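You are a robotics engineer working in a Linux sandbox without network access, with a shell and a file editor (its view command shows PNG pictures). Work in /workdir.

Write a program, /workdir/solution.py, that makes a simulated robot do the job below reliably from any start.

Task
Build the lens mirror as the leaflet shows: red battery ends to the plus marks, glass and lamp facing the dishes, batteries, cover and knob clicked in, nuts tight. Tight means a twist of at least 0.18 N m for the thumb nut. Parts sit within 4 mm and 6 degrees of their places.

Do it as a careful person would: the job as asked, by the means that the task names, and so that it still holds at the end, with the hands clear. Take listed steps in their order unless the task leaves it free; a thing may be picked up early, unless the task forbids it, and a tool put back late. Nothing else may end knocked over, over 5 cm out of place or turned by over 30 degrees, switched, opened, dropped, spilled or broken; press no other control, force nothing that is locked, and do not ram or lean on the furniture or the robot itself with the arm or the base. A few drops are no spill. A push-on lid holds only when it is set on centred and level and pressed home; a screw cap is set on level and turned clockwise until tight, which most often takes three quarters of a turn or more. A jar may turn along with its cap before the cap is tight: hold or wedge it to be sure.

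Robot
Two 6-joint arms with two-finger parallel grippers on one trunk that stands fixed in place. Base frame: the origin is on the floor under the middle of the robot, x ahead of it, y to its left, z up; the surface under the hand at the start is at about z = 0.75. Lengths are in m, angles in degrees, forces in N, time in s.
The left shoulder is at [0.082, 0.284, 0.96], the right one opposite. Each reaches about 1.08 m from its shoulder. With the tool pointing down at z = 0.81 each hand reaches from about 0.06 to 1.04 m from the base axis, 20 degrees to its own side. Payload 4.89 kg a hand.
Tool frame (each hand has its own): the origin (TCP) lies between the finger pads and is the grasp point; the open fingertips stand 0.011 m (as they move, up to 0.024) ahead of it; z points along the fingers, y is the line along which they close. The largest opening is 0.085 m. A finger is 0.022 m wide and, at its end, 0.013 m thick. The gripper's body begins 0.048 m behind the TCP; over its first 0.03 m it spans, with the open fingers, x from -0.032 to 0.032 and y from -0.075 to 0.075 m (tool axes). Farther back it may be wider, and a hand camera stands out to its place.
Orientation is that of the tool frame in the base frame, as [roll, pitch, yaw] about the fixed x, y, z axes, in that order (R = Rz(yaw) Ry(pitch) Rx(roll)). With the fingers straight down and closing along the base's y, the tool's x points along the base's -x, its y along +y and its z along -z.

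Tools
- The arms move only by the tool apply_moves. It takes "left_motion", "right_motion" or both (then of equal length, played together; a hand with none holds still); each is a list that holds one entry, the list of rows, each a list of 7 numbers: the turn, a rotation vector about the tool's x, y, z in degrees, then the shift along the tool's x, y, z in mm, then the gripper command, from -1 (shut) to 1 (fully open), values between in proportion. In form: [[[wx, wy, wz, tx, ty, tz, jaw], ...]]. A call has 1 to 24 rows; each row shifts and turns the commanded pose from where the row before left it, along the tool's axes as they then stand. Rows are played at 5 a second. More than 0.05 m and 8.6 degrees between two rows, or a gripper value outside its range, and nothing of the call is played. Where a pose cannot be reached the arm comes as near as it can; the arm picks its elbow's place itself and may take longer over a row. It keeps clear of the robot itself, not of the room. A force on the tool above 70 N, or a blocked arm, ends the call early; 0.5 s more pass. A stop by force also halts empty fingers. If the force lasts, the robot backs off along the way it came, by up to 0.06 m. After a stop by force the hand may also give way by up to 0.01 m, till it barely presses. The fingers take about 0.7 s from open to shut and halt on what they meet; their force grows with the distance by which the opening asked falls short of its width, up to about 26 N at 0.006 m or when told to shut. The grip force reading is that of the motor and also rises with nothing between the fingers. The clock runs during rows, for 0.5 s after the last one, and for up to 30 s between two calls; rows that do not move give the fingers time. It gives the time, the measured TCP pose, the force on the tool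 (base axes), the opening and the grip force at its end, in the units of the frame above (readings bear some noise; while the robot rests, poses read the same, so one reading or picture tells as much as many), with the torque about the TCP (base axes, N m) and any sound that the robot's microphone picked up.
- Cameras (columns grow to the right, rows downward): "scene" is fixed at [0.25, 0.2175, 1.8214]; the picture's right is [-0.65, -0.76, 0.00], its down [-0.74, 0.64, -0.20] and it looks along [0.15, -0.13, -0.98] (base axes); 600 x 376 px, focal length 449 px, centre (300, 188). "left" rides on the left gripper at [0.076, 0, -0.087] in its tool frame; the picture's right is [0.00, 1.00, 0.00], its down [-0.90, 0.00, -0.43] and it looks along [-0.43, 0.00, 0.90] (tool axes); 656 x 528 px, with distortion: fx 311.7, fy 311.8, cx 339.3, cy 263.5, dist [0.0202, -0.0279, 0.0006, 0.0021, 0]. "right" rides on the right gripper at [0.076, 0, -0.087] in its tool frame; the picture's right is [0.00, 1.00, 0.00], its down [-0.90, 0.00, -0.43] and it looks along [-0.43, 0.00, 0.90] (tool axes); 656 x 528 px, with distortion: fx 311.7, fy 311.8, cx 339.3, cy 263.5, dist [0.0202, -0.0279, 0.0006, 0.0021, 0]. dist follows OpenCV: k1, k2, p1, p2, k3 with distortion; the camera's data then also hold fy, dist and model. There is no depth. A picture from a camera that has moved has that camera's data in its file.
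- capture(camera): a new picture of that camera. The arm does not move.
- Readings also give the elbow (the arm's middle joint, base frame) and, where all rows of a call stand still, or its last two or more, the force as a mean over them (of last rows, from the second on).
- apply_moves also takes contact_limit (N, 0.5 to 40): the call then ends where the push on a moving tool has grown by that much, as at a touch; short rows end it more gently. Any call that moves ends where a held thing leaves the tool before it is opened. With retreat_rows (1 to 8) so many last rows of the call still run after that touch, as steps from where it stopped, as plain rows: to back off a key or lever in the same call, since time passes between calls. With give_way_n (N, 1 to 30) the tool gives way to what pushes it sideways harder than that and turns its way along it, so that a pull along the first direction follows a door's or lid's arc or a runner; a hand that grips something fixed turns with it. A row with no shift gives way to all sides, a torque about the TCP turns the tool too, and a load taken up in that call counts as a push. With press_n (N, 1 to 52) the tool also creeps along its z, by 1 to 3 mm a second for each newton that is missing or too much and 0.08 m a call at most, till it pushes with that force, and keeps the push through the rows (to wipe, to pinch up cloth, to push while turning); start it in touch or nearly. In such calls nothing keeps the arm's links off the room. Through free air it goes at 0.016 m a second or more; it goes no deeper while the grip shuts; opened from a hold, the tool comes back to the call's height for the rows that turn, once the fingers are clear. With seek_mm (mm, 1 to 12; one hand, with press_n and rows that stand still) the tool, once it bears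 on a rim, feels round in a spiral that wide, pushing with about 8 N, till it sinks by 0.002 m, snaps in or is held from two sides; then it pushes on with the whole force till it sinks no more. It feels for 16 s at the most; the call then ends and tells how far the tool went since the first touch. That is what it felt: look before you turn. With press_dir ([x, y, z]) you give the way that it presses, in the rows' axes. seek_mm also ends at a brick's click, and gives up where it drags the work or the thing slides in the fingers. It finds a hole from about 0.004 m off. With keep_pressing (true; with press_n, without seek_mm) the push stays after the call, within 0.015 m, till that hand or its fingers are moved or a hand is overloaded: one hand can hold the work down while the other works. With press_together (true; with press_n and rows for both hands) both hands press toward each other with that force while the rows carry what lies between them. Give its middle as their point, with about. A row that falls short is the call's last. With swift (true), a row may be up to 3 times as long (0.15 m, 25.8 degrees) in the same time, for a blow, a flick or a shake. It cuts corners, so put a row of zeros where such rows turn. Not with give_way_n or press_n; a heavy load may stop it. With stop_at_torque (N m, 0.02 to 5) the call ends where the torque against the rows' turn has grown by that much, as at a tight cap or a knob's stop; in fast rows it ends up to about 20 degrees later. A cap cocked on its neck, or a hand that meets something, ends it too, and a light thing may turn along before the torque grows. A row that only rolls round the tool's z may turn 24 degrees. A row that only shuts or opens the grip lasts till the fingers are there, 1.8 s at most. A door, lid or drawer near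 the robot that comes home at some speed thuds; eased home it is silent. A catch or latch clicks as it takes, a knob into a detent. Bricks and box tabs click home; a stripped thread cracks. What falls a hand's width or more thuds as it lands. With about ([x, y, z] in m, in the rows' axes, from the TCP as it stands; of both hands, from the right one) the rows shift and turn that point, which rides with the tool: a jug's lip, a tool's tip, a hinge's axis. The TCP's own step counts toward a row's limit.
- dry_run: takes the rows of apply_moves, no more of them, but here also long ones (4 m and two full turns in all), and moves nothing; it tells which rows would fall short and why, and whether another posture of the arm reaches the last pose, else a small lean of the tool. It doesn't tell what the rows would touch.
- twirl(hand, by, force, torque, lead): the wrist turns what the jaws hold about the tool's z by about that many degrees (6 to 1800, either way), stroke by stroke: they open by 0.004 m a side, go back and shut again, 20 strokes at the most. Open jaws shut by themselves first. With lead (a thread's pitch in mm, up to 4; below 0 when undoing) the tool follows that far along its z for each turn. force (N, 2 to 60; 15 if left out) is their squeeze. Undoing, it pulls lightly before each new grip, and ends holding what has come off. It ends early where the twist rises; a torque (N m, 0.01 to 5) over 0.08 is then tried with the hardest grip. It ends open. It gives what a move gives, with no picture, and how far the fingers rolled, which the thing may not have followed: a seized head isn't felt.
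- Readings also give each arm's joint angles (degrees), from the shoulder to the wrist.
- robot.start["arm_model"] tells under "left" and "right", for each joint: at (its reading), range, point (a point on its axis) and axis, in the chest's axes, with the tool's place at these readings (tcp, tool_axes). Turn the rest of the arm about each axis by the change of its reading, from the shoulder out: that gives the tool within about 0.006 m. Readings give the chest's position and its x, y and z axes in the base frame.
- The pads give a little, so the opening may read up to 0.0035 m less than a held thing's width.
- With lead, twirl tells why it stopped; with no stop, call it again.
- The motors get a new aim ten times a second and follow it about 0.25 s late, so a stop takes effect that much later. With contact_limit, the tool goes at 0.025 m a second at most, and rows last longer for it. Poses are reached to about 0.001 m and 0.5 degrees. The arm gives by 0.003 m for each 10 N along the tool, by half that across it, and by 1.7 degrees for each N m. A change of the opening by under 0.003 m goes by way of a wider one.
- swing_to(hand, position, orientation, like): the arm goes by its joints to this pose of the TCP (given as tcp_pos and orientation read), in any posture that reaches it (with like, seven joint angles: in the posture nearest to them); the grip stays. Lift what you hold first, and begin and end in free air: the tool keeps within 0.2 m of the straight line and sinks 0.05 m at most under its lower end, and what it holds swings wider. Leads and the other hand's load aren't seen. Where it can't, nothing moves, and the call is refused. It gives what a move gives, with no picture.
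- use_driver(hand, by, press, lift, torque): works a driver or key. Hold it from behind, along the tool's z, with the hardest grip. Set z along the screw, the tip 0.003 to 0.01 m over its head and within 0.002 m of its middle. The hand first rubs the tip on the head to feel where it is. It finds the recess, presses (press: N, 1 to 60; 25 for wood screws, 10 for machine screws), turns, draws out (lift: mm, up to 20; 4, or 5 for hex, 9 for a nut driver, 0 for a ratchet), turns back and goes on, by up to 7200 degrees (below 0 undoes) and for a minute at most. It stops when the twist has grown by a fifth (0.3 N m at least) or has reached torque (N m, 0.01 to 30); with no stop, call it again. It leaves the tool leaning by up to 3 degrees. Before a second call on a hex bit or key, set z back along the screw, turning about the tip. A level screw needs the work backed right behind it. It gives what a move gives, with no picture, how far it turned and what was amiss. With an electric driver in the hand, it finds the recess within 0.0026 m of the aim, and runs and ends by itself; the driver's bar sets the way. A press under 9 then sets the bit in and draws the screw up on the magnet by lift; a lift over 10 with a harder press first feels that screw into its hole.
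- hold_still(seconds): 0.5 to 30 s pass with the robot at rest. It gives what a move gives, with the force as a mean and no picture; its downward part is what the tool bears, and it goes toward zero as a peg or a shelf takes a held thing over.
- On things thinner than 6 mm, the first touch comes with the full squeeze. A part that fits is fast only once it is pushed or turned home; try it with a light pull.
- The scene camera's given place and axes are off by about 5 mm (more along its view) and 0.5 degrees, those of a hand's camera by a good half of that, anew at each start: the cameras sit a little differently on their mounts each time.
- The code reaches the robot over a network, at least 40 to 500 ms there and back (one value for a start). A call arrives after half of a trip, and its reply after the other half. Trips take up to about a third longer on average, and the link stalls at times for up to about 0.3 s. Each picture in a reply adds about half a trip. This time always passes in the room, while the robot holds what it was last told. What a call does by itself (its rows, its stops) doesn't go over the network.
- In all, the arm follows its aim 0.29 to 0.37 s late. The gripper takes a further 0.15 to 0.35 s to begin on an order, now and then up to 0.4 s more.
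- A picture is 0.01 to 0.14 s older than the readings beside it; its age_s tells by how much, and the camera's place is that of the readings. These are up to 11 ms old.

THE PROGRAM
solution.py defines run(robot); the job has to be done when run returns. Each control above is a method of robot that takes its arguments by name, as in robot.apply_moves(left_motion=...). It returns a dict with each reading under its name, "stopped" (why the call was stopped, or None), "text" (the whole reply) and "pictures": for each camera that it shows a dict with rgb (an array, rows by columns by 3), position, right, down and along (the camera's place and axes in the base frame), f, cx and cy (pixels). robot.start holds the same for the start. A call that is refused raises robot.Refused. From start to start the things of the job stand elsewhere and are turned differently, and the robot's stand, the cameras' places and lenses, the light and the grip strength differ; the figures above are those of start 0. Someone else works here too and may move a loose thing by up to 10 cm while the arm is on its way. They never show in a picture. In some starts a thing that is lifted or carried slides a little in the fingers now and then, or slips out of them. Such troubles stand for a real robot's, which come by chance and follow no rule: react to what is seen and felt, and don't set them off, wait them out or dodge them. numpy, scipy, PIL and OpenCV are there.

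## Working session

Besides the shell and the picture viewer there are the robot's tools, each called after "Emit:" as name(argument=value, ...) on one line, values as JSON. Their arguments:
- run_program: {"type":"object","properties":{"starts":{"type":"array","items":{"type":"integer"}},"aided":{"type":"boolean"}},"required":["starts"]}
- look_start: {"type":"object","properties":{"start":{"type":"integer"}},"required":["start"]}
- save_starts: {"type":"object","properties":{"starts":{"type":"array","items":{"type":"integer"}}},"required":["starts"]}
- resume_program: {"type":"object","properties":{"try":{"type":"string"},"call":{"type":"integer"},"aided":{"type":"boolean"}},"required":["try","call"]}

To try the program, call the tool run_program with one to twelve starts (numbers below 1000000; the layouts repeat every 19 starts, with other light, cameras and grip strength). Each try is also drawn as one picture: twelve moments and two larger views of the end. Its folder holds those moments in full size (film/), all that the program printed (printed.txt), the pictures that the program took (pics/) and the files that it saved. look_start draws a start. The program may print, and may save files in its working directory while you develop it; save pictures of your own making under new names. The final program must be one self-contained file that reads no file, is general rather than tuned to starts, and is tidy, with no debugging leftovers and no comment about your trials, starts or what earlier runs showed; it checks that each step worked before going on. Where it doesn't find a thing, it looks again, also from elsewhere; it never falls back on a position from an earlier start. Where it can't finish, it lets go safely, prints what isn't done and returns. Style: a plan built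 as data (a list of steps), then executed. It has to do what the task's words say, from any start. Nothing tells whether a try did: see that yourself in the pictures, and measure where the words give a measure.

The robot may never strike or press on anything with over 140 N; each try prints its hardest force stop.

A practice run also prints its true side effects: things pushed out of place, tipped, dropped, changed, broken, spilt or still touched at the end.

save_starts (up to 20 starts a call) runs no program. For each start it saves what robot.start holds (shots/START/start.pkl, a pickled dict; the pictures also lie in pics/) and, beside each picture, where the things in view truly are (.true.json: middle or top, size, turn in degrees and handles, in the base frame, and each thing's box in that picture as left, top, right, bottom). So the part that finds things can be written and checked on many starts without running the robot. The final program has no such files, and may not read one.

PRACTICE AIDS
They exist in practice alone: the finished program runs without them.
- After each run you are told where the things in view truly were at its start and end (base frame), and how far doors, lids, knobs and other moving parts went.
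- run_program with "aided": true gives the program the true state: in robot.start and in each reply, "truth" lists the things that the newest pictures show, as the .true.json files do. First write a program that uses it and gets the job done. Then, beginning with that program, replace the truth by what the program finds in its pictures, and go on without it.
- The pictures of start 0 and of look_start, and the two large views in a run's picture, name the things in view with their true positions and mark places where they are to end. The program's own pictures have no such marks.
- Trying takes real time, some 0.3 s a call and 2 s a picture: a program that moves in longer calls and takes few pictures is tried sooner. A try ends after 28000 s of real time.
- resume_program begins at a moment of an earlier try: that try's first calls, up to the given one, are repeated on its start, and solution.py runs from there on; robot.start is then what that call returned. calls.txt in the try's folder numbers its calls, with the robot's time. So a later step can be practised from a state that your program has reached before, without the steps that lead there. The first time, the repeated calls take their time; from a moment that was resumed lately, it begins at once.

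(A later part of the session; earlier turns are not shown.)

```bash
cd /workdir && cat src/b2_hand.py src/c_vision.py
```

```text
# ---------------------------------------------------------------------------------------------------------------
# The hand's shape, in the tool frame
# ---------------------------------------------------------------------------------------------------------------

WIDEST = 85 * MM
POINTING_DOWN = turn('y', 180)
LINK_RADIUS = 65 * MM
BODY = [box(-24, 24, -30, 30, -70, -48), prism(circle(38, sides=16), -200, -70),
        box(-53, -28, -19, 19, -119, -82), box(36, 97, -17, 17, -125, -83)]


def tip_reach(gap):
    """How far the fingertips stand ahead of the TCP: they swing forward as they close."""
    return np.sqrt(0.0571 ** 2 - (gap / 2 - 0.0049) ** 2) - 0.033


def finger_solids(gap):
    """Both fingers (pad, knuckle, inner and outer link), and the palm."""
    half, tip = gap / 2 / MM, tip_reach(gap) / MM
    solids = []
    for side in (1, -1):
        solids += [box(-11, 11, side * half, side * (half + 13), tip - 38, tip),
                   box(-20, 20, side * (half + 1), side * (half + 32), tip - 60, tip - 36),
                   box(-20, 20, side * 8, side * 60, -95, tip - 60),
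                   box(-20, 20, side * 58, side * 75, -93, -33)]
    return solids + [box(-32, 32, -42, 42, -110, -66)]


@functools.cache
def hand_balls(gap):
    """Points on the hand, and the room that each needs: little at the fingertips, more further up."""
    solids = finger_solids(gap)[:-1] + BODY
    points = np.vstack([solid.skin(5 * MM if solid.high[2] > -0.02 else 9 * MM) for solid in solids])
    return points, np.interp(tip_reach(gap) - points[:, 2], [0.015, 0.06, 0.1], [0.0, 3 * MM, 6 * MM])


def holds(kind):
    """All the ways to hold a kind of part: (the grip, the tool's pose in the part's frame, how awkward it is)."""
    spins = SPINS if kind.twins is SPINS else (np.eye(4), HALF_TURN)
    for rank, grip in enumerate(kind.grips):
        for lean, slide, spin, lift in itertools.product(grip.leans, grip.slides, spins, (0, 1.5)):
            dip = 11 * np.sin(np.radians(lean))
            tool = (place(grip.middle, 0, 0, 90 * grip.along_x) @ spin @ place(slide - dip, 0, grip.tips + lift + abs(dip))
                    @ turn('y', lean) @ POINTING_DOWN @ shift(z=-tip_reach(grip.width * MM)))
            yield grip, tool, 0.4 * rank + (lean / 24) ** 2 + 0.025 * abs(lean) + 0.02 * abs(slide) + lift


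# ---------------------------------------------------------------------------------------------------------------
# Pictures, and fitting a part's model to the edges in them
# ---------------------------------------------------------------------------------------------------------------

# What each tone makes of a colour's shares of red, green and blue, and of its brightness.
TONES = {'warm': (1, 0, -1, 0), 'red': (1, -1, 0, 0), 'teal': (-1, 1, 0, 0), 'green': (-0.5, 1, -0.5, 0),
         'blue': (-0.5, -0.5, 1, 0), 'grey': (-2, 0, 2, -0.4), 'dark': (0, 0, 0, -1.5), 'light': (0, 0, 0, 1.5)}


def camera_pose(picture):
    return with_axes(picture['position'], [picture['right'], picture['down'], picture['along']])


class View:
    """A picture of a hand camera that sits at `mount` on the tool, taken with the fingers a gap apart."""

    def __init__(self, picture, mount, gap):
        self.given, self.mount, self.gap = camera_pose(picture), mount, gap
        self.focal = np.array([picture['f'], picture.get('fy', picture['f'])], float)
        self.centre = np.array([picture['cx'], picture['cy']], float)
        self.distortion = np.array(picture.get('dist', np.zeros(5)), float)
        self.pixels = np.ascontiguousarray(picture['rgb'], np.uint8)
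        sample = self.pixels[::4, ::4].reshape(-1, 3).astype(float)
        brightness = sample.sum(1)
        self.white = np.median(sample[brightness >= np.percentile(brightness, 55)], 0).astype(np.float32) + 1
        self.place(np.eye(4), np.eye(4))

    def place(self, frame, error):
        """Applies a calibration: `frame` takes the arm's base to the foot, `error` corrects the camera's mount."""
        self.pose = frame @ self.given @ error
        self.eye = self.pose[:3, 3]
        self.tool = frame @ self.given @ inverse(self.mount)
        self.fingers = [solid.moved(self.tool) for solid in finger_solids(self.gap)]
        return self

    def plane(self, points):
        """The points on the undistorted picture plane."""
        local = (points - self.eye) @ self.pose[:3, :3]
        return local[..., :2] / np.maximum(local[..., 2:], 1e-3)

    def project(self, points):
        x, y = np.moveaxis(np.clip(self.plane(points), -1.3, 1.3), -1, 0)
        k1, k2, p1, p2, k3 = self.distortion
        square = x * x + y * y
        gain = 1 + square * (k1 + square * (k2 + square * k3))
        bent = np.stack([x * gain + 2 * p1 * x * y + p2 * (square + 2 * x * x),
                         y * gain + p1 * (square + 2 * y * y) + 2 * p2 * x * y], -1)
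        return bent * self.focal + self.centre

    def rays(self, pixels):
        matrix = np.array([[self.focal[0], 0, self.centre[0]], [0, self.focal[1], self.centre[1]], [0, 0, 1]])
        flat = cv2.undistortPoints(np.asarray(pixels, float).reshape(-1, 1, 2), matrix, self.distortion)[:, 0]
        return unit(np.c_[flat, np.ones(len(flat))] @ self.pose[:3, :3].T)

    def frames(self, points):
        """Which points lie well inside the picture, away from the corners where the lens model is poor."""
        pixels = self.project(points)
        inside = ((pixels > 5) & (pixels < np.array(self.pixels.shape[1::-1]) - 6)).all(-1)
        return inside & (np.linalg.norm(self.plane(points), axis=-1) < 0.95)

    def sees(self, points, blockers, margin=1.5 * MM):
        seen = self.frames(points)
        if seen.any():
            low, high = np.minimum(points.min(0), self.eye) - margin, np.maximum(points.max(0), self.eye) + margin
            for solid in itertools.chain(self.fingers, blockers):
                if (solid.low < high).all() and (solid.high > low).all():
                    ends = points + unit(self.eye - points) * 4 * margin
                    seen &= ~solid.hides(self.eye, ends, margin)
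        return seen

    def mask(self, blockers):
        """1 for the pixels that neither the fingers nor the blockers cover."""
        mask = np.ones(self.pixels.shape[:2], np.uint8)
        for solid in itertools.chain(self.fingers, blockers):
            cv2.fillConvexPoly(mask, cv2.convexHull(np.round(self.project(solid.corners)).astype(np.int32)), 0)
        return cv2.erode(mask, np.ones((3, 3), np.uint8))

    def colours(self, pixels):
        """Colours at sub-pixel places (rows by columns by 2), as shares of the picture's bright background."""
        x0, y0 = np.maximum(np.floor(pixels.min((0, 1))).astype(int) - 3, 0)
        x1, y1 = np.ceil(pixels.max((0, 1))).astype(int) + 4
        patch = self.pixels[y0:y1, x0:x1].astype(np.float32) / self.white
        grid = (pixels - (x0, y0)).astype(np.float32)
        return np.maximum(cv2.remap(patch, grid, None, cv2.INTER_CUBIC, borderMode=cv2.BORDER_REPLICATE), 0.0)

    @staticmethod
    def tone(colours, name):
        """How strongly colours have a tone: about 0 on the table and 1 on a part of that tone."""
        red, green, blue = np.moveaxis(colours, -1, 0)
        total = red + green + blue + 0.15
        on_red, on_green, on_blue, on_light = TONES[name]
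        return (on_red * red + on_green * green + on_blue * blue) * 3 / total + on_light * np.log(total / 3)


def model_lines(kind, pose, view):
    """The closed lines of a part in a view, in the part's frame: (points, tone, the solid that they outline)."""
    for solid, tone in kind.body:
        if tone:
            flat = view.plane(carry(pose, solid.corners)).astype(np.float32)
            yield solid.corners[cv2.convexHull(flat, returnPoints=False).ravel()], tone, solid
    for points, tone in kind.marks:
        yield points, tone, None


def line_samples(points, pose, view):
    """Points along a closed line, evenly spread in the view, with the line's outward normals there."""
    closed = np.r_[points, points[:1]]
    pixels = view.project(carry(pose, closed))
    length = np.r_[0, np.cumsum(np.linalg.norm(np.diff(pixels, axis=0), axis=1))]
    stops = np.linspace(0, length[-1], int(np.clip(length[-1] / 2.5, 8, 140)), endpoint=False) + 0.4
    samples, ahead = (np.stack([np.interp(stops + lead, length, column) for column in closed.T], 1) for lead in (0, 0.2))
    tangent = unit(view.project(carry(pose, ahead)) - view.project(carry(pose, samples)))
    winding = np.sign((pixels[:-1, 0] * pixels[1:, 1] - pixels[1:, 0] * pixels[:-1, 1]).sum())
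    return samples, winding * np.c_[tangent[:, 1], -tangent[:, 0]]


def edge_offsets(view, pixels, normals, tone, reach):
    """How far along each normal the picture's edge lies, within a reach in pixels; NaN where there is none."""
    steps = np.arange(-reach - 2.5, reach + 2.6, 0.5)
    colours = view.colours(pixels[:, None] + steps[:, None] * normals[:, None])
    if tone == 'any':
        strength = 1.5 * np.linalg.norm(ndimage.gaussian_filter1d(np.log(colours + 0.1), 1.5, 1, order=1), axis=-1)
    else:
        strength = -ndimage.gaussian_filter1d(View.tone(colours, tone), 1.5, 1, order=1)
    peaks = (strength[:, 5:-5] >= strength[:, 4:-6]) & (strength[:, 5:-5] >= strength[:, 6:-4])
    merit = np.sqrt(np.maximum(strength[:, 5:-5], 0)) * peaks * np.exp(-0.5 * (steps[5:-5] / (1.2 * reach)) ** 2)
    best, rows = merit.argmax(1) + 5, np.arange(len(pixels))
    found = (merit.max(1) > 0) & (strength[rows, best] > 0.022)
    window = colours[rows[:, None], best[:, None] + np.arange(-4, 5)]
    step = window[:, -1] - window[:, 0]
    slope = np.maximum((np.diff(window, axis=1) * step[:, None]).sum(-1), 0) ** 2 + 1e-12
    fine = (slope * np.arange(-3.5, 4)).sum(1) / slope.sum(1) * 0.5
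    return np.where(found, steps[best] + fine, np.nan)


def match_edges(kind, pose, view, blockers, reach):
    """The visible points of a part's lines (in its frame), their normals and the edges' pixels (NaN if none)."""
    eye = carry(inverse(pose), view.eye)
    matches = [(np.zeros((0, 3)), np.zeros((0, 2)), np.zeros((0, 2)))]
    if not view.frames(kind.corners(pose)).any():
        return matches[0]
    for points, tone, outlined in model_lines(kind, pose, view):
        samples, normals = line_samples(points, pose, view)
        seen = view.sees(carry(pose, samples), blockers)
        for solid, _ in kind.body:
            if solid is not outlined:
                seen &= ~solid.hides(eye, samples + unit(eye - samples) * 0.5 * MM, -0.05 * MM)
        if seen.any():
            samples, normals = samples[seen], normals[seen]
            pixels = view.project(carry(pose, samples))
            matches.append((samples, normals, pixels + edge_offsets(view, pixels, normals, tone, reach)[:, None] * normals))
    return tuple(np.vstack(column) for column in zip(*matches))


@dataclass
class Fit:
    """A fitted pose, with the number of model points in view and of those that lie on an edge, for each view."""
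    pose: np.ndarray
    seen: np.ndarray
    matched: np.ndarray

    @property
    def share(self):
        return self.matched.sum() / max(self.seen.sum(), 25)

    @property
    def score(self):
        return 2 * self.matched.sum() - self.seen.sum()


def fit(kind, pose, views, blockers, doubt, reaches=(6, 3, 2, 1.5), pivot=None):
    """Moves a pose until the part's lines lie on the views' edges.

    doubt: how far the pose may be off along (mm) and about (degrees) the axes of the pivot, else of the part.
    """
    scale = np.r_[np.array(doubt[:3]) * MM, np.radians(doubt[3:])] + 1e-9
    pivot = pose if pivot is None else pivot
    local = inverse(pivot) @ pose

    def changed(change):
        return pivot @ at(change[:3], turned(change[3:])) @ local

    def misses(change, matches):
        moved = changed(change)
        return np.concatenate([((view.project(carry(moved, samples)) - edges) * normals).sum(1)
                               for view, (samples, normals, edges) in zip(views, matches)])

    change = np.zeros(6)
    for reach in reaches:
        matches = [match_edges(kind, changed(change), view, blockers, reach) for view in views]
        base = misses(change, matches)
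        found = np.isfinite(base)
        slopes = np.stack([misses(change + nudge, matches) - base for nudge in 1e-5 * np.eye(6)], 1)[found] / 1e-5 * scale
        step = np.zeros(6)
        for softness in np.geomspace(reach, max(0.5, reach / 4), 5):
            weights = 0.5 / (1 + ((base[found] + slopes @ step) / softness) ** 2) ** 2
            step = np.linalg.solve((slopes.T * weights) @ slopes + np.eye(6), -(slopes.T * weights) @ base[found] - change / scale)
        change = change + step * scale
    counts = np.array([len(samples) for samples, _, _ in matches])
    close = np.split(np.abs(misses(change, matches)) < 0.9, np.cumsum(counts)[:-1])
    pose = kind.upright(changed(change)) if pivot is pose else changed(change)
    return Fit(pose, counts, np.array([part.sum() for part in close]))


def calibrate(frame, views, blockers):
    """Fits an arm's frame and the error of its camera's mount to the foot in that camera's views."""
    doubt = np.r_[0.02, 0.02, 0.02, 0.2, [4 * MM] * 3, [0.01] * 3]

    def unpack(values):
        return at(values[:3], turned(values[3] * UP)) @ frame, at(values[4:7], turned(values[7:]))

    def misses(values, matches):
        moved, error = unpack(values)
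        rows = []
        for view, (samples, normals, edges) in zip(views, matches):
            back = view.pose @ inverse(moved @ view.given @ error)
            rows.append(((view.project(carry(back, samples)) - edges) * normals).sum(1))
        return np.r_[np.nan_to_num(np.concatenate(rows)), 0.5 * values / doubt]

    values = np.zeros(len(doubt))
    for reach in (9, 5, 3, 2, 1.5):
        matches = [match_edges(FOOT, np.eye(4), view.place(*unpack(values)), blockers, reach) for view in views]
        values = least_squares(misses, values, args=(matches,), loss='cauchy', f_scale=max(0.35, reach / 5),
                               x_scale=doubt, max_nfev=12).x
    return unpack(values)
```

```bash
cd /workdir && cat src/d_search.py src/e_arm.py
```

```text
# ---------------------------------------------------------------------------------------------------------------
# Searching the pictures
# ---------------------------------------------------------------------------------------------------------------

CELL = 2 * MM
GRID = np.stack(np.meshgrid(np.arange(-0.22, 0.34, CELL), np.arange(-0.54, 0.56, CELL), indexing='ij'), -1)
GOOD_SHARE = 0.5


def overhead(views, blockers, height):
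    """The views merged into one picture of the grid from above, at the given heights; gaps are filled from beside."""
    points = np.dstack([GRID, np.broadcast_to(height, GRID.shape[:2])])
    total, weights = np.zeros(points.shape), np.zeros(points.shape[:2])
    for view in views:
        pixels = view.project(points).astype(np.float32)
        seen = view.frames(points) * cv2.remap(view.mask(blockers), pixels, None, cv2.INTER_NEAREST)
        weight = seen * (view.eye[2] - height) ** 4 / ((points - view.eye) ** 2).sum(-1) ** 3
        total += weight[..., None] * cv2.remap(view.pixels, pixels, None, cv2.INTER_LINEAR) / view.white
        weights += weight
    nearest = ndimage.distance_transform_edt(weights == 0, return_distances=False, return_indices=True)
    return (total / (weights[..., None] + 1e-12))[tuple(nearest)].astype(np.float32)


def likely_places(tones, shape, yaws, count):
    """The places where a shape (a picture in grid cells, about its middle) stands out on all its four sides."""
    middle = (len(shape) - 1) / 2
    rim = shape - cv2.erode(shape, np.ones((9, 9)))
    around = cv2.dilate(shape, np.ones((9, 9))) - cv2.dilate(shape, np.ones((3, 3)))
    rows, columns = (np.indices(shape.shape) - middle) / np.ptp(np.argwhere(shape), axis=0)[:, None, None]
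    sides = rows > abs(columns), -rows > abs(columns), columns > abs(rows), -columns > abs(rows)
    kernels = [(rim * side / (rim * side).sum() - around * side / (around * side).sum()) for side in sides]
    responses = []
    for yaw in yaws:
        spin = cv2.getRotationMatrix2D((middle, middle), yaw, 1)
        contrasts = [cv2.filter2D(tones, -1, cv2.warpAffine(kernel, spin, shape.shape)) for kernel in kernels]
        responses.append(np.mean(np.tanh(np.array(contrasts) / 0.3) + 0.2 * np.tanh(contrasts), 0))
    best, turns = np.max(responses, 0), np.argmax(responses, 0)
    peaks = np.argwhere((best == ndimage.maximum_filter(best, 11)) & (best > 0.3))
    return [shift(*GRID[row, column]) @ turn('z', yaws[turns[row, column]])
            for row, column in sorted(peaks, key=lambda peak: -best[tuple(peak)])[:count]]


def footprint(corners):
    """The outline of some corners, seen from above, as a picture in grid cells."""
    half = int(np.linalg.norm(corners[:, :2], axis=1).max() / CELL) + 7
    shape = np.zeros((2 * half + 1, 2 * half + 1), np.float32)
    return cv2.fillConvexPoly(shape, cv2.convexHull(np.round(corners[:, 1::-1] / CELL + half).astype(np.int32)), 1.0)


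def find_foot(views):
    """The pose of the foot, from its blue and its green ring; None if it is not to be seen."""
    picture = overhead(views, [], 0.0)
    ring = footprint(loop(circle(23), 0))
    ring -= cv2.erode(ring, np.ones((5, 5)))
    blues, greens = (likely_places(3 * View.tone(picture, tone), ring, [0], 12) for tone in ('blue', 'teal'))
    fits = []
    for blue, green in itertools.product(blues, greens):
        if abs(distance(blue, green) - 96 * MM) < 10 * MM:
            across = (blue - green)[:3, 3]
            pose = at((blue + green)[:3, 3] / 2, turned(np.arctan2(-across[0], across[1]) * UP)) @ place(42, 0, 0)
            fits.append(fit(FOOT, pose, views, [], (10, 10, 5, 0, 0, 5), (6, 4, 3, 2)))
    best = max(fits, key=lambda found: found.score, default=None)
    return best.pose if best and best.share > 0.3 else None


def best_views(kind, pose, views, blockers, count=5):
    """The views that show most of a part, and show it largest."""
    points = carry(pose, kind.skin[::max(1, len(kind.skin) // 30)])
    merits = [view.sees(points, blockers).mean() / np.linalg.norm(view.eye - points.mean(0)) for view in views]
    return [views[index] for index in np.argsort(merits)[::-1][:count] if merits[index] > 0.3 * max(merits)]


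def tone_at(point, tone, views, blockers):
    """The mean tone of a point in the views that see it."""
    tones = [View.tone(view.colours(view.project(point[None, None])), tone)[0, 0]
             for view in views if view.sees(point[None], blockers, 0.0)[0]]
    return float(np.mean(tones)) if tones else 0.0


def fit_either_way(kind, guesses, views, blockers, doubt):
    """Fits a part that is roughly at one of some poses, or turned round there."""
    views = best_views(kind, guesses[0], views, blockers)
    if not views:
        return None
    rough = max((fit(kind, guess, views, blockers, doubt, (8, 5, 4, 3)) for guess in guesses), key=lambda found: found.share)
    if rough.share < 0.4 * GOOD_SHARE:
        return None
    fits = [fit(kind, kind.upright(rough.pose @ way), views, blockers, doubt, (4, 2.5, 1.5))
            for way in ((np.eye(4), HALF_TURN) if len(kind.twins) == 1 else (np.eye(4),))]

    def merit(found):
        point, tone = kind.tell or (None, None)
        return found.share + (tone_at(carry(found.pose, np.array(point) * MM), tone, views, blockers) if tone else 0)

    return max(fits, key=merit)


def ways_to_lie(kind, spot):
    """The poses in which a part may lie at a spot: level, or tipped over the edge of the board or the foot."""
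    points = carry(spot, kind.skin)
    heights = ground(points)
    tips = [np.eye(4)]
    if np.ptp(heights):
        downhill = unit(((heights.mean() - heights) @ (points - points.mean(0))) * (1, 1, 0))
        slope = np.arctan2(np.ptp(heights), np.ptp(points @ downhill))
        tips += [turned(np.cross(UP, downhill) * min(slope * gain, 0.7)) for gain in (1.3, 2.5)]
    poses = [at(spot[:3, 3], tip @ spot) for tip in tips]
    return [raised(pose, np.percentile(heights - carry(pose, kind.skin)[:, 2], 97)) for pose in poses]


def rests(kind, pose):
    """Whether a part at this pose lies on something, and not in the air or in the table."""
    points = carry(pose, kind.skin)
    heights = points[:, 2] - ground(points)
    return heights.min() < 5 * MM and np.percentile(heights, 20) > -4 * MM


def find_parts(kind, views, blockers, count):
    """The fits of up to `count` parts of a kind, in their racks or wherever they lie."""
    if kind.racks:
        fits = [fit_either_way(kind, [rack], views, blockers, (4, 4, 2, 3, 3, 3)) for rack in kind.racks]
        return [found for found in fits if found and found.share > GOOD_SHARE][:count]
    solid, tone = kind.body[0]
    bottom = kind.corners()[:, 2].min()
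    picture = overhead(views, blockers, ground(GRID) + (solid.low[2] + solid.high[2]) / 2 - bottom)
    yaws = [0] if kind.twins is SPINS else range(0, 180, 6)
    fits = []
    for spot in likely_places(View.tone(picture, tone), footprint(solid.corners), yaws, count + 8):
        others = blockers + [solid for found in fits for solid in kind.solids(found.pose)]
        found = fit_either_way(kind, ways_to_lie(kind, spot), views, others + FOOT.solids(np.eye(4)), (5, 5, 3, 15, 15, 8))
        if found and found.share > GOOD_SHARE and np.count_nonzero(found.matched > 10) > 1 and rests(kind, found.pose):
            if all(distance(found.pose, other.pose) > 10 * MM for other in fits):
                fits.append(found)
    return sorted(fits, key=lambda found: -found.score)[:count]


def print_points(views):
    """Points in space of the fine print and other details that two of the views have in common."""
    features = []
    for view in views:
        marks, looks = cv2.SIFT_create(1200).detectAndCompute(cv2.cvtColor(view.pixels, cv2.COLOR_RGB2GRAY), view.mask([]))
        if len(marks) > 10:
            features.append((view.eye, view.rays([mark.pt for mark in marks]), looks))
    points = [np.zeros((0, 3))]
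    for (eye, rays, looks), (other_eye, other_rays, other_looks) in itertools.combinations(features, 2):
        pairs = [(best.queryIdx, best.trainIdx) for best, second in cv2.BFMatcher().knnMatch(looks, other_looks, 2)
                 if best.distance < 0.85 * second.distance]
        first, second = np.array(pairs, int).reshape(-1, 2).T
        normals = np.cross(rays[first], other_rays[second])
        sines = np.linalg.norm(normals, axis=1) + 1e-9
        lengths = (np.cross(other_eye - eye, other_rays[second]) * normals).sum(1) / sines ** 2
        meet = (np.abs(normals @ (other_eye - eye)) / sines < 2 * MM) & (sines > 0.15) & (lengths > 0.05)
        points.append((eye + lengths[:, None] * rays[first])[meet])
    return np.vstack(points)


def find_leaflet(views):
    """The leaflet that stands behind the board, leaning back, as a solid; None if it is not to be made out."""
    points = print_points(views)
    points = points[(points[:, 0] > 0.15) & (points[:, 2] > TABLE_TOP + 15 * MM) & (points[:, 2] < 0.28)]
    points = np.unique(np.round(points / (2 * MM)), axis=0) * 2 * MM
    frames = [turn('z', yaw) @ turn('y', lean) for yaw in range(-40, 41) for lean in range(18, 35, 2)]
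    depths = np.array([frame[:3, 0] for frame in frames]) @ points.T
    bins = np.arange(0, 0.8, 2 * MM)
    votes = ndimage.uniform_filter1d(np.array([np.histogram(row, bins)[0] for row in depths], float), 3) * 3
    if votes.max() < 15:
        return None
    best, depth = np.unravel_index(votes.argmax(), votes.shape)
    frame = frames[best] @ shift(bins[depth] + MM)
    local = carry(inverse(frame), points) / MM
    left, right = np.percentile(local[np.abs(local[:, 0]) < 4, 1], [2, 98])
    unseen = max(420 - (right - left), 30)
    low, high = ((z - frame[2, 3]) / frame[2, 2] / MM for z in (TABLE_TOP, 0.245))
    return box(-4, 15, left - unseen, right + unseen, low, high, frame)


# ---------------------------------------------------------------------------------------------------------------
# The arms
# ---------------------------------------------------------------------------------------------------------------

MOST_ROWS = 24


class Trouble(Exception):
    """Something did not go as it should; the step has to be begun anew."""


class Missing(Trouble):
    """A part is nowhere to be found."""


def eased(start, goal, spin=None, bend=0.0):
    """The rows' poses for a move through free air (see sweep) that eases in and out."""
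    spin = heading(goal @ inverse(start)) if spin is None else spin
    way = np.hypot(distance(start, goal), 4 * np.linalg.norm(bend))
    length = max(way / (45 * MM), (abs(spin) + apart(turn('z', spin) @ start, goal)) / 8)
    count = int(np.ceil(length - 0.002)) + (2 if length > 0.25 else 0)
    paces = np.minimum(np.minimum(np.arange(count) + 1, count - np.arange(count)), 3)
    return sweep(start, goal, np.cumsum(paces) / paces.sum(), spin, bend)


class Links:
    """An arm's chain of joints, from the robot's own model of it. Poses are in the base frame."""

    def __init__(self, start, side):
        model = start['arm_model'][side]
        self.live = np.ptp(model['range'], axis=1) > 0
        self.rest, self.limits, self.points, self.axes = (np.array(model[key], float)[self.live]
                                                          for key in ('at', 'range', 'point', 'axis'))
        self.limits += (5, -5)
        self.chest = with_axes(start['chest position'], start['chest axes'])
        self.tool = with_axes(model['tcp'], model['tool_axes'])

    def chain(self, joints):
        """The tool's pose, and each joint's point and axis."""
        pose, points, axes = self.chest, [], []
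        for point, axis, angle in zip(self.points, self.axes, np.radians(joints - self.rest)):
            points.append(carry(pose, point))
            axes.append(pose[:3, :3] @ axis)
            spin = turned(axis * angle)
            pose = pose @ at(point - spin[:3, :3] @ point, spin)
        return pose @ self.tool, np.array(points), np.array(axes)

    def solve(self, goal, joints, wraps=True):
        """The joint angles for a pose, near the given ones; None where it is out of reach.

        wraps: whether the last joint may get there the other way round.
        """
        for _ in range(16):
            tool, points, axes = self.chain(joints)
            error = np.r_[(goal - tool)[:3, 3], turn_vector(goal @ inverse(tool))]
            if np.abs(error).max() < 2 * MM:
                if wraps:
                    joints = np.r_[joints[:-1], (joints[-1] + 180) % 360 - 180]
                return joints if ((joints > self.limits[:, 0]) & (joints < self.limits[:, 1])).all() else None
            slopes = np.c_[np.cross(axes, tool[:3, 3] - points), axes]
            step = np.degrees(np.linalg.solve(slopes @ slopes.T + 1e-4 * np.eye(6), slopes @ error))
            joints = joints + step / max(1.0, np.abs(step[:-1]).max() / 25)
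        return None

    def forearm(self, joints):
        """Points along the forearm and the wrist."""
        tool, points, _ = self.chain(joints)
        line = np.vstack([points[2:5], carry(tool, np.array([0, 0, -0.24]))])
        return np.vstack([np.linspace(a, b, 5) for a, b in zip(line, line[1:])])


class Arm:
    """An arm with its hand and camera. Its poses are in the foot's frame, as far as that is known."""

    def __init__(self, robot, side):
        self.robot, self.side = robot, side
        self.outward = 1 if side == 'left' else -1
        self.links = Links(robot.start, side)
        self.frame, self.camera_error = np.eye(4), np.eye(4)
        self.offset, self.shots = np.zeros(3), []
        self.sounds = ''
        self.read(robot.start)
        self.opening = WIDEST
        self.mount = inverse(self.pose) @ camera_pose(robot.start['pictures'][side])

    @property
    def pose(self):
        return self.frame @ self.reading

    @property
    def home(self):
        """Where the hand waits, out of the other one's way."""
        return self.frame @ shift(0.42, 0.56 * self.outward, 1.1) @ POINTING_DOWN

    def read(self, reply):
        angles = Rotation.from_euler('xyz', reply[f'{self.side}_orientation'], degrees=True)
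        self.reading = at(reply[f'{self.side}_tcp_pos'] + self.offset, turned(angles.as_rotvec()))
        self.joints = np.array(reply[f'{self.side}_joint angles'], float)[self.links.live]
        self.gap, self.torque = reply[f'{self.side}_finger_gap'], np.array(reply[f'{self.side}_ft_torque'])
        self.sounds += ''.join(line for line in reply['text'].splitlines() if line.startswith('heard'))
        return reply

    def joints_for(self, pose, joints=None):
        """The joint angles for a pose: on the way from the given ones, or else by any way."""
        return self.links.solve(inverse(self.frame) @ pose, self.joints if joints is None else joints, joints is None)

    def ask(self, control, **arguments):
        try:
            return getattr(self.robot, control)(**arguments)
        except self.robot.Refused as refusal:
            raise Trouble(f'{control} was refused: {refusal}') from refusal

    def capture(self):
        view = View(self.ask('capture', camera=self.side)['pictures'][self.side], self.mount, self.gap)
        self.shots.append((self.reading, view.tool))
        return view.place(self.frame, self.camera_error)

    def align(self):
        """Makes the pose readings agree with the camera's places, by an offset of the readings and one of the mount."""
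        slopes = np.vstack([np.c_[reading[:3, :3], np.eye(3)] for reading, _ in self.shots] + [0.1 * np.eye(6)])
        misses = np.concatenate([(tool - reading)[:3, 3] for reading, tool in self.shots] + [np.zeros(6)])
        on_tool, self.offset = np.linalg.lstsq(slopes, misses, rcond=None)[0].reshape(2, 3)
        self.mount, self.reading = shift(*on_tool) @ self.mount, shift(*self.offset) @ self.reading

    def motion(self, start, poses):
        """The argument that takes the tool from a start through some poses, a row for each."""
        jaw = float(np.clip(2 * self.opening / WIDEST - 1, -1, 1))
        changes = [inverse(a) @ b for a, b in zip([start] + poses, poses)]
        rows = [[*np.degrees(turn_vector(change)).tolist(), *(change[:3, 3] / MM).tolist(), jaw] for change in changes]
        return {f'{self.side}_motion': [rows]}

    def can_follow(self, poses):
        """Asks the robot whether the tool could go through some poses."""
        picks = np.unique(np.linspace(0, len(poses) - 1, MOST_ROWS).round().astype(int))
        reply = self.ask('dry_run', **self.motion(self.pose, [poses[pick] for pick in picks]))
        return 'fall short' not in reply['text']

    def play(self, poses, **options):
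        """Takes the tool through some poses. Returns why it was stopped or fell short, or None."""
        start = self.pose
        for first in range(0, len(poses), MOST_ROWS):
            batch = poses[first:first + MOST_ROWS]
            reply = self.read(self.ask('apply_moves', **self.motion(start, batch), **options))
            if 'out of reach' in reply['text']:
                raise Trouble(f'the {self.side} hand did not reach its aim')
            if reply['stopped']:
                return reply['stopped']
            start = batch[-1]
        return None

    def glide(self, poses, rest=0):
        """Goes through free air, and then rests for some rows."""
        stopped = self.play(poses + (poses[-1:] or [self.pose]) * rest)
        if stopped:
            raise Trouble(f'the {self.side} hand was stopped on its way ({stopped})')

    def go_to(self, goal, rest=0):
        self.glide(eased(self.pose, goal), rest)

    def settle(self, goal):
        """Goes to a goal close by, and corrects until it stands there well."""
        self.go_to(goal, rest=2)
        for _ in range(3):
            if distance(self.pose, goal) < 0.4 * MM and apart(self.pose, goal) < 0.3:
                break
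            self.glide(sweep(self.pose, goal, [0.65]), rest=2)

    def feel(self, goal, force, pace):
        """Goes straight towards a goal, by `pace` a row, until it touches something. Returns whether it did."""
        count = int(np.ceil(distance(self.pose, goal) / pace)) + 1
        return bool(self.play(sweep(self.pose, goal, np.arange(1, count + 1) / count), contact_limit=force))

    def lower(self, depth, force, pace):
        return self.feel(raised(self.pose, -depth), force, pace)

    def press(self, force, **options):
        """Pushes straight down with a force."""
        self.play([self.pose] * 6, press_n=force, press_dir=(-self.pose[2, :3]).tolist(), **options)

    def rise(self, height):
        """Goes straight up. Returns whether something held it back."""
        return self.feel(raised(self.pose, height), 12, 5 * MM)

    def twirl(self, degrees, pitch, torque):
        """Turns a nut clockwise, stroke by stroke. Returns how far the fingers rolled, and why they stopped."""
        reply = self.read(self.ask('twirl', hand=self.side, by=degrees, lead=pitch / MM, torque=torque))
        self.opening = self.gap
        return reply['fingers rolled'], reply['stopped']

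    def set_opening(self, opening):
        if opening != self.opening:
            self.opening = opening
            self.play([self.pose])
```

```bash
cd /workdir && cat src/f_bench.py; sed -n 1,260p src/g_build.py
```

```text
# ---------------------------------------------------------------------------------------------------------------
# What stands where, and where the hands have room
# ---------------------------------------------------------------------------------------------------------------

COMFORT = 12 * MM
APPROACH = 45 * MM


@dataclass(eq=False)
class Part:
    kind: Kind
    pose: np.ndarray
    built: bool = False

    def solids(self):
        return self.kind.solids(self.pose)

    def middle(self):
        corners = self.kind.corners(self.pose)
        return (corners.min(0) + corners.max(0)) / 2


@dataclass
class Grasp:
    """How an arm takes a part: `hold` is the tool's pose in the part's frame, `opening` that on the way down."""
    arm: Arm
    part: Part
    grip: Grip
    hold: np.ndarray
    opening: float

    @property
    def let_go(self):
        """The opening that frees the part."""
        return (self.grip.width + 5) * MM

    def firm(self):
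        """Whether the shut fingers stand as far apart as they do on the part."""
        return -3.5 * MM < self.arm.gap - self.grip.width * MM < 2.5 * MM


def cheapest_first(options):
    """Sorts pairs of (costs, option) by the sum of the costs, working these out only as far as it has to.

    An option with an infinite cost is left out.
    """
    heap = [(0.0, index, iter(costs), option) for index, (costs, option) in enumerate(options)]
    while heap:
        total, index, costs, option = heapq.heappop(heap)
        cost = next(costs, None)
        if cost is None:
            yield option
        elif np.isfinite(cost):
            heapq.heappush(heap, (total + cost, index, costs, option))


class Bench:
    """The parts and whatever else is in the way, in the foot's frame."""

    def __init__(self):
        self.parts, self.leaflet, self.failures = [], [], []

    def loose(self, kind):
        return [part for part in self.parts if part.kind is kind and not part.built]

    def blockers(self, but=None):
        """What may hide a part from a camera, the foot aside."""
        others = [solid for part in self.parts if part is not but for solid in part.solids()]
        return BOARD_FITTINGS + self.leaflet + others

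    def obstacles(self, but=None):
        """All that a hand has to keep clear of. Beside the parts stand other people's things, which it stays above."""
        sides = []
        for side in (1, -1):
            edge = max([445] + [side * part.middle()[1] / MM + 70 for part in self.parts])
            sides += [box(-250, 400, side * (edge - 25), side * 900, -40, -22),
                      box(-250, 400, side * edge, side * 900, -40, 100)]
        return self.blockers(but) + [TABLE, BOARD, KNOB_SHAFT, *FOOT.solids(np.eye(4)), *sides]

    @staticmethod
    def gaps(arm, tool, joints, opening, obstacles, load=np.zeros((0, 3))):
        """How near the hand, its load (points in the tool frame) and the forearm come to the obstacles."""
        points, radii = hand_balls(round(opening, 3))
        forearm = carry(arm.frame, arm.links.forearm(joints))
        points, radii = carry(tool, np.r_[points, load]), np.r_[radii, np.zeros(len(load))]
        return np.r_[clearances(points, radii, obstacles, COMFORT),
                     clearances(forearm, np.full(len(forearm), LINK_RADIUS), obstacles, COMFORT)]

    def burden(self, arm, tool, opening, obstacles):
        """How cramped, far out or far round a pose is for an arm; infinite if it is out of reach or touches something."""
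        joints = arm.joints_for(tool)
        gaps = self.gaps(arm, tool, joints, opening, obstacles) if joints is not None else np.zeros(1)
        if (gaps < 1 * MM).any():
            return np.inf
        failures = sum(side == arm.side and distance(tool, failed) < 0.06 and apart(tool, failed) < 25
                       for side, failed in self.failures)
        stretch = (max(60 - joints[2], 0) / 25) ** 2
        return (4 * (1 - gaps / COMFORT) ** 3).sum() + stretch + abs(joints[-1] - arm.joints[-1]) / 400 + 3 * failures

    def grasps(self, arms, parts, seats=()):
        """The ways to take one of some parts, the best first: such that it can be set into one of the seats, if any."""
        obstacles = {part: self.obstacles(part) for part in parts}
        known = {}

        def burden(grasp, tool, opening):
            key = grasp.arm, grasp.part, opening, (np.round(tool, 4) + 0.0).tobytes()
            if key not in known:
                known[key] = self.burden(grasp.arm, tool, opening, obstacles[grasp.part])
            return known[key]

        def costs(grasp, awkwardness):
            yield awkwardness + max(-5 * grasp.arm.outward * grasp.part.middle()[1], 0.0)
            for height, weight in ((0.0, 1.0), (APPROACH / 2, 0.1), (APPROACH, 0.1)):
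                yield weight * burden(grasp, grasp.part.pose @ raised(grasp.hold, height), grasp.opening)
            if seats:
                yield min(burden(grasp, seat @ grasp.hold, grasp.let_go) for seat in seats)

        options = [(Grasp(arm, part, grip, hold, (grip.width + spare) * MM), awkwardness + narrowness)
                   for part in parts for grip, hold, awkwardness in holds(part.kind) if grip.builds or not seats
                   for arm in arms for spare, narrowness in ((12, 0.0), (6, 1.0))]
        return cheapest_first((costs(*option), option[0]) for option in options)

    def good_seats(self, grasp, seats, release=0.0):
        """Those of some seats over which the fingers can let go of the held part, the best first."""
        obstacles = self.obstacles(grasp.part)
        return cheapest_first(([self.burden(grasp.arm, raised(seat, release) @ grasp.hold, grasp.let_go, obstacles)], seat)
                              for seat in seats)

    def free_spots(self, part):
        """The poses in which a part can be laid aside: its empty racks, or the roomiest spots on the board."""
        kind = part.kind
        if kind.racks:
            taken = [other.pose for other in self.parts if other is not part]
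            return [rack for rack in kind.racks if all(distance(rack, pose) > 15 * MM for pose in taken)]
        others = self.blockers(part) + FOOT.solids(np.eye(4))
        spots = [raised(place(x, y, 0, yaw), BOARD_TOP - kind.corners()[:, 2].min())
                 for x in range(-80, 101, 20) for y in range(-280, 281, 20) for yaw in (0, 90)]
        spots = [spot for spot in spots if (ground(kind.corners(spot)) == BOARD_TOP).all()]

        def room(spot):
            """How far the part would lie from others, and the hand over it from tall ones."""
            points = np.r_[carry(spot, kind.skin), carry(spot, np.array([[0, 0, 0.09]]))]
            gaps = clearances(points, np.r_[np.zeros(len(kind.skin)), 0.06], others, 0.04)
            return gaps.min(initial=0.04) - 0.02 * distance(spot, part.pose)

        return sorted(spots, key=room, reverse=True)[:30:3]

    def routes(self, arm, goal, grasp=None):
        """The clear ways to a goal (up, across and down) as the poses of their rows, the lowest first.

        A held part is carried round tall things where it can be, so that it would not fall far.
        """
        start = arm.pose
        obstacles = self.obstacles(grasp and grasp.part)
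        load = carry(inverse(grasp.hold), grasp.part.kind.skin) if grasp else np.zeros((0, 3))
        gap = grasp.grip.width * MM if grasp else arm.opening

        def passes(tools, joints, margin):
            """The joint angles at the last of some poses; None if one of them is out of reach or cramped."""
            for tool in tools:
                joints = arm.joints_for(tool, joints)
                if joints is None or (self.gaps(arm, tool, joints, gap, obstacles, load) < margin).any():
                    return None
            return joints

        lowest = np.r_[load, [[0, 0, tip_reach(gap)]]]
        hanging = max(-carry(at(0.0, tool), lowest)[:, 2].min() for tool in (start, goal))
        floor = max(min(start[2, 3], goal[2, 3]), hanging + (12 if grasp else 35) * MM)
        turning = heading(goal @ inverse(start))
        aside = np.cross(UP, unit((goal - start)[:3, 3] * (1, 1, 0)))
        bends = [width * MM * aside for width in ((0, 50, -50, 100, -100, 150, -150) if grasp else (0,))]
        for height in floor + np.arange(0, 0.36, 0.02):
            first, last = (raised(tool, max(height - tool[2, 3], 0.0)) for tool in (start, goal))
            for spin, bend in itertools.product((turning, turning - np.copysign(360, turning)), bends):
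                count = int(max((distance(first, last) + np.linalg.norm(bend)) / (15 * MM), abs(spin) / 8)) + 2
                joints = passes(sweep(first, last, np.linspace(0, 1, count), spin, bend), arm.joints, 9 * MM)
                down = sweep(last, goal, np.linspace(0, 1, int(distance(last, goal) / (20 * MM)) + 1, endpoint=False))
                if joints is not None and passes(down, joints, 0.0) is not None:
                    yield eased(start, first) + eased(first, last, spin, bend) + eased(last, goal)
                    break

    def viewpoints(self, arm, points, others, avoid):
        """The poses from which an arm's camera sees some points past others, from a side not yet used; the best first."""
        obstacles = self.obstacles()
        middle = (points.min(0) + points.max(0)) / 2
        near = 0.17 + 0.7 * np.linalg.norm(np.ptp(points, axis=0))

        def costs(camera, awkwardness):
            yield awkwardness + 5 * sum(max(0.0, 1 - angle_between(camera[:3, 2], view.pose[:3, 2]) / 35) for view in avoid)
            yield 5 * np.any([solid.hides(camera[:3, 3], points) for solid in others + [TABLE]], 0).mean()
            yield 5 * self.burden(arm, raised(camera @ inverse(arm.mount), -10 * MM), WIDEST, obstacles)

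        options = []
        for yaw, pitch, extra in itertools.product(range(0, 360, 30), (0, 20), (0.0, 0.06, 0.12)):
            camera = turn('z', yaw) @ turn('y', pitch) @ POINTING_DOWN @ arm.mount
            camera = at(middle - (near + extra) * camera[:3, 2], camera)
            options.append((costs(camera, 8 * extra + pitch / 60), camera @ inverse(arm.mount)))
        return cheapest_first(options)


# ---------------------------------------------------------------------------------------------------------------
# Getting about, and looking
# ---------------------------------------------------------------------------------------------------------------

KIT = {POST: 2, MIRROR: 1, BAR: 1, BLUE_DISH: 1, GREEN_DISH: 1, BATTERY: 3, KNOB: 1, NUT: 2, COVER: 1}
FOOT_HEIGHT = 0.75 - TABLE_TOP

# Where the left camera stands (mm) and how its hand is turned (yaw, pitch); the right one mirrors it.
# The first looks are in the base frame, the others in the foot's.
FIRST_LOOKS = [((400, 280, 1230), 0, 12), ((520, 120, 1250), 0, 20), ((380, 100, 1250), 0, 0)]
SURVEY_LOOKS = [((-100, 360, 317), 0, 0), ((170, 360, 317), 0, 25), ((170, 130, 317), 0, 25), ((-100, 130, 317), 0, 0)]
CALIBRATION_LOOKS = [((-120, -44, 215), 20, -5), ((-25, 95, 260), -75, 5), ((75, 65, 260), -140, 5),
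                     ((55, -32, 250), -30, 40)]
SEARCH_SPOTS = [np.array([x, y, 0.0]) * MM for y in (0, 170, 340, -170, -340) for x in (180, 30, -120)]


class Scout:
    """Moves the hands through free air, and keeps track of what stands on the bench."""

    def __init__(self, robot):
        self.arms = [Arm(robot, side) for side in ('left', 'right')]
        self.bench = Bench()
        self.grasp = None
        self.last_seen = {}

    def travel(self, arm, goal, beyond=None, rest=4):
        """Takes a hand to a goal by a clear way, if there is one from which it could go on to a pose beyond.

        Returns whether it did.
        """
        for other in self.arms:
            if other is not arm and distance(other.pose, other.home) > 0.02:
                self.park(other)
        onward = [goal] if beyond is None else eased(goal, raised(beyond, -8 * MM))
        for poses in itertools.islice(self.bench.routes(arm, goal, self.grasp), 0, 6, 2):
            if arm.can_follow(poses + onward):
                arm.glide(poses, rest)
                return True
        return False

    def park(self, arm):
        for _ in range(3):
            for poses in self.bench.routes(arm, arm.home):
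                if arm.can_follow(poses + [arm.home]):
                    return arm.glide(poses)
            arm.rise(30 * MM)
        raise Trouble(f'the {arm.side} hand has no clear way back')

    def look_from(self, arm, tools):
        """A list with the picture from the first of some poses that the arm can get to, or with none."""
        for tool in itertools.islice(tools, 12):
            if self.travel(arm, tool, rest=0 if arm.opening < WIDEST else 4):
                arm.set_opening(WIDEST)
                return [arm.capture()]
        return []

    def look_round(self, arm, looks, frame=np.eye(4)):
        """Pictures from those of some camera places that the arm can get to, or near to."""
        views, obstacles = [], self.bench.obstacles()

        def roomy(tool):
            return np.isfinite(self.bench.burden(arm, tool, WIDEST, obstacles))

        for (x, y, z), yaw, pitch in looks:
            camera = turn('z', arm.outward * yaw) @ turn('y', pitch) @ POINTING_DOWN @ arm.mount
            tool = frame @ at(np.array([x, arm.outward * y, z]) * MM, camera) @ inverse(arm.mount)
            tools = (shift(ahead, 0, height) @ tool for ahead in (0.0, 0.05) for height in (0.0, 0.04, 0.08))
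            views += self.look_from(arm, filter(roomy, tools))
        return views

    def look_at(self, arms, points, but=(), count=2):
        """Pictures of some points from different sides, by the first of some arms that has room to take them."""
        others = [solid for part in self.bench.parts if part not in but for solid in part.solids()]
        views = []
        for arm in arms:
            for _ in range(count - len(views)):
                views += self.look_from(arm, self.bench.viewpoints(arm, points, others + self.bench.leaflet, views))
        return views

    def look_about(self, spot):
        """Pictures of the ground round a spot."""
        points = np.array([*spot[:2], ground(spot)]) + np.array([[-50, -50, 0], [0, 0, 10], [50, 50, 0]]) * MM
        return self.look_at(sorted(self.arms, key=lambda arm: -arm.outward * spot[1]), points, count=3)

    def get_bearings(self):
        """Finds the foot, calibrates both cameras on it, and finds the leaflet and the parts."""
        base = shift(-0.47, 0, -FOOT_HEIGHT)
        for arm in self.arms:
            arm.frame = base
            arm.go_to(raised(arm.pose, max(0.0, 1.12 - arm.reading[2, 3])))
        views = {arm: [] for arm in self.arms}
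        for look in FIRST_LOOKS:
            for arm in self.arms[::-1]:
                views[arm] += self.look_round(arm, [look], base)
            foot = find_foot(sum(views.values(), []))
            if foot is not None:
                break
        else:
            raise Trouble('the foot is not to be seen')
        self.bench.parts = [Part(kind, rack) for kind in KIT for rack in kind.racks]
        for arm in self.arms:
            arm.frame = inverse(foot) @ base
        overview = []
        for arm in self.arms:
            views[arm] += self.look_round(arm, SURVEY_LOOKS)
            overview += views[arm]
            views[arm] += self.look_round(arm, CALIBRATION_LOOKS)
            arm.align()
            arm.frame, arm.camera_error = calibrate(arm.frame, views[arm], self.bench.blockers())
            for view in views[arm]:
                view.place(arm.frame, arm.camera_error)
        self.bench.parts, self.bench.leaflet = [], [find_leaflet(overview) or LEAFLET_AT_NEAREST]
        self.take_stock(sum(views.values(), []))

    def refit(self, part, views, doubt, reaches=(6, 3, 2, 1.5), pivot=None):
        if part.kind is MIRROR and len(views) == 1:
            # A hand over the mirror sees it edge on, and so does not see how it is turned about its own axis.
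            doubt = (*doubt[:3], 0, *doubt[4:])
        blockers = self.bench.blockers(part) + ([] if part.kind is BATTERY else FOOT.solids(np.eye(4)))
        return fit(part.kind, part.pose, views, blockers, doubt, reaches, pivot)

    def take_stock(self, views):
        """Strikes out the loose parts that some pictures show to be gone, and searches them for missing ones."""
        for part in [part for part in self.bench.parts if not part.built]:
            found = self.refit(part, views, (2, 2, 1, 2, 2, 2), (4, 2.5, 1.5))
            if np.count_nonzero(found.seen > 30) > 1 and found.share < 0.25:
                self.lose_sight(part)
        for kind, count in KIT.items():
            missing = count - sum(part.kind is kind for part in self.bench.parts)
            for found in find_parts(kind, views, self.bench.blockers(), missing) if missing and views else ():
                self.bench.parts.append(Part(kind, found.pose))
                self.last_seen.pop(kind, None)

    def lose_sight(self, part):
        self.bench.parts.remove(part)
        self.last_seen[part.kind] = part.middle()

    def searches(self, kind):
        """Sets of new pictures in which a part may show: where one last was, from high up, and spot by spot."""
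        if kind in self.last_seen:
            yield self.look_about(self.last_seen.pop(kind))
        yield [view for arm in self.arms for view in self.look_round(arm, SURVEY_LOOKS)]
        yield from map(self.look_about, SEARCH_SPOTS)

    def locate(self, kind):
        """The loose parts of a kind. They are looked for if one has gone astray, or if none is known."""
        searches = self.searches(kind)
        while kind in self.last_seen or not self.bench.loose(kind):
            views = next(searches, None)
            if views is None:
                raise Missing(f'no {kind.name} is to be seen')
            self.take_stock(views)
        return self.bench.loose(kind)

    def inspect(self, arm, parts):
        """Looks at parts from two sides and fits them anew. Returns those that are not to be made out."""
        points = np.vstack([carry(part.pose, part.kind.skin[::9]) for part in parts])
        views = self.look_at(sorted(self.arms, key=lambda other: other is not arm), points, parts)
        if not views:
            raise Trouble('the hands have no room to look')
        unclear = []
        for part in parts:
            found = self.refit(part, views, (0.3, 0.3, 2, 2, 2, 2) if part.kind is POST else (2, 2, 2, 2, 2, 2))
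            if found.share > 0.4:
                part.pose = found.pose
            else:
                unclear.append(part)
        return unclear


# ---------------------------------------------------------------------------------------------------------------
# Taking, carrying and putting down
# ---------------------------------------------------------------------------------------------------------------

class Handler(Scout):
    """Handles one part at a time: that of `grasp`."""

    def approach(self, kind, seats):
        """Brings a hand over a part. Returns the grasp, and whether it can put the part into one of the seats."""
        parts = self.locate(kind)
        for aims in (seats, ()):
            tried = []
            for grasp in self.bench.grasps(self.arms, parts, aims):
                arm, goal = grasp.arm, grasp.part.pose @ grasp.hold
                if not any(side == arm.side and distance(goal, other) < 0.03 and apart(goal, other) < 10
                           for side, other in tried):
                    tried.append((arm.side, goal))
                    arm.set_opening(grasp.opening)
                    if self.travel(arm, grasp.part.pose @ raised(grasp.hold, APPROACH), goal):
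                        return grasp, bool(aims)
        self.lose_sight(parts[0])
        raise Trouble(f'the fingers have no room at the {kind.name}')

    def pick_up(self, grasp):
        """With the hand over a part: sees that it still lies there, grips it and lifts it."""
        arm, part = grasp.arm, grasp.part
        found = self.refit(part, [arm.capture()], (2, 2, 1, 3, 3, 3))
        if found.share < 0.45 or distance(found.pose, part.pose) > 4 * MM:
            self.lose_sight(part)
            raise Trouble(f'the {part.kind.name} is no longer where it was')
        part.pose = found.pose
        goal = part.pose @ grasp.hold
        try:
            arm.settle(part.pose @ raised(grasp.hold, APPROACH - 5 * MM))
            if arm.feel(goal, 6, 4 * MM) and distance(arm.pose, goal) > 3 * MM:
                raise Trouble(f'the fingers met something on their way to the {part.kind.name}')
            arm.settle(goal)
            miss = (inverse(goal) @ arm.pose)[:3, 3]
            grasp.hold = grasp.hold @ shift(miss[0], 0, miss[2])
            arm.set_opening(0.0)
            if not grasp.firm() or arm.rise(30 * MM) or not grasp.firm():
                raise Trouble(f'the {part.kind.name} did not come up with the fingers')
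        except Trouble:
            self.bench.failures.append((arm.side, goal))
            self.lose_sight(part)
            arm.set_opening(grasp.opening)
            arm.rise(APPROACH)
            raise
        self.grasp = grasp

    def fetch(self, kind, seats):
        """Takes a part so that it can go into one of some seats; where that cannot be, it is first laid elsewhere."""
        for _ in range(3):
            grasp, builds = self.approach(kind, seats)
            self.pick_up(grasp)
            if builds:
                return
            self.lay_aside()
        raise Trouble(f'the {kind.name} cannot be held as it has to be')

    def check_held(self):
        if not self.grasp.firm():
            raise Trouble(f'the {self.grasp.part.kind.name} slipped from the fingers')

    def measure_hold(self):
        """Takes a picture to see how the part sits in the fingers, and where the foot is."""
        self.check_held()
        arm, part = self.grasp.arm, self.grasp.part
        view = arm.capture()
        part.pose = view.tool @ inverse(self.grasp.hold)
        pads = at(carry(view.tool, (tip_reach(arm.gap) - 8 * MM) * UP), part.pose)
        order = [1, 0, 2, 4, 3, 5] if self.grasp.grip.along_x else range(6)
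        found = self.refit(part, [view], np.take((1.5, 0.3, 0.5, 0.4, 1.5, 0.7), order), (4, 2.5, 1.5), pads)
        slid = self.refit(part, [view], np.take((8, 0.3, 8, 0.4, 12, 0.7), order), (16, 10, 6, 3, 2, 1.5), pads)
        if slid.score > found.score + 0.25 * found.seen.sum():
            found = slid
        if found.share < 0.35:
            raise Trouble(f'the {part.kind.name} is not to be made out in the fingers')
        part.pose = found.pose
        self.grasp.hold = inverse(part.pose) @ view.tool
        foot = fit(FOOT, np.eye(4), [view], self.bench.blockers(), (0.7, 0.7, 0.1, 0, 0, 0.3), (4, 2.5, 1.5))
        if foot.share > 0.7 and foot.matched.sum() > 80:
            arm.frame = inverse(foot.pose) @ arm.frame

    def carry_over(self, seats, height, release):
        """Carries the held part to a height over the best of some seats. Returns that seat."""
        grasp = self.grasp
        for seat in itertools.islice(self.bench.good_seats(grasp, seats, release), 12):
            if self.travel(grasp.arm, raised(seat, height) @ grasp.hold, raised(seat, release) @ grasp.hold):
                self.measure_hold()
```

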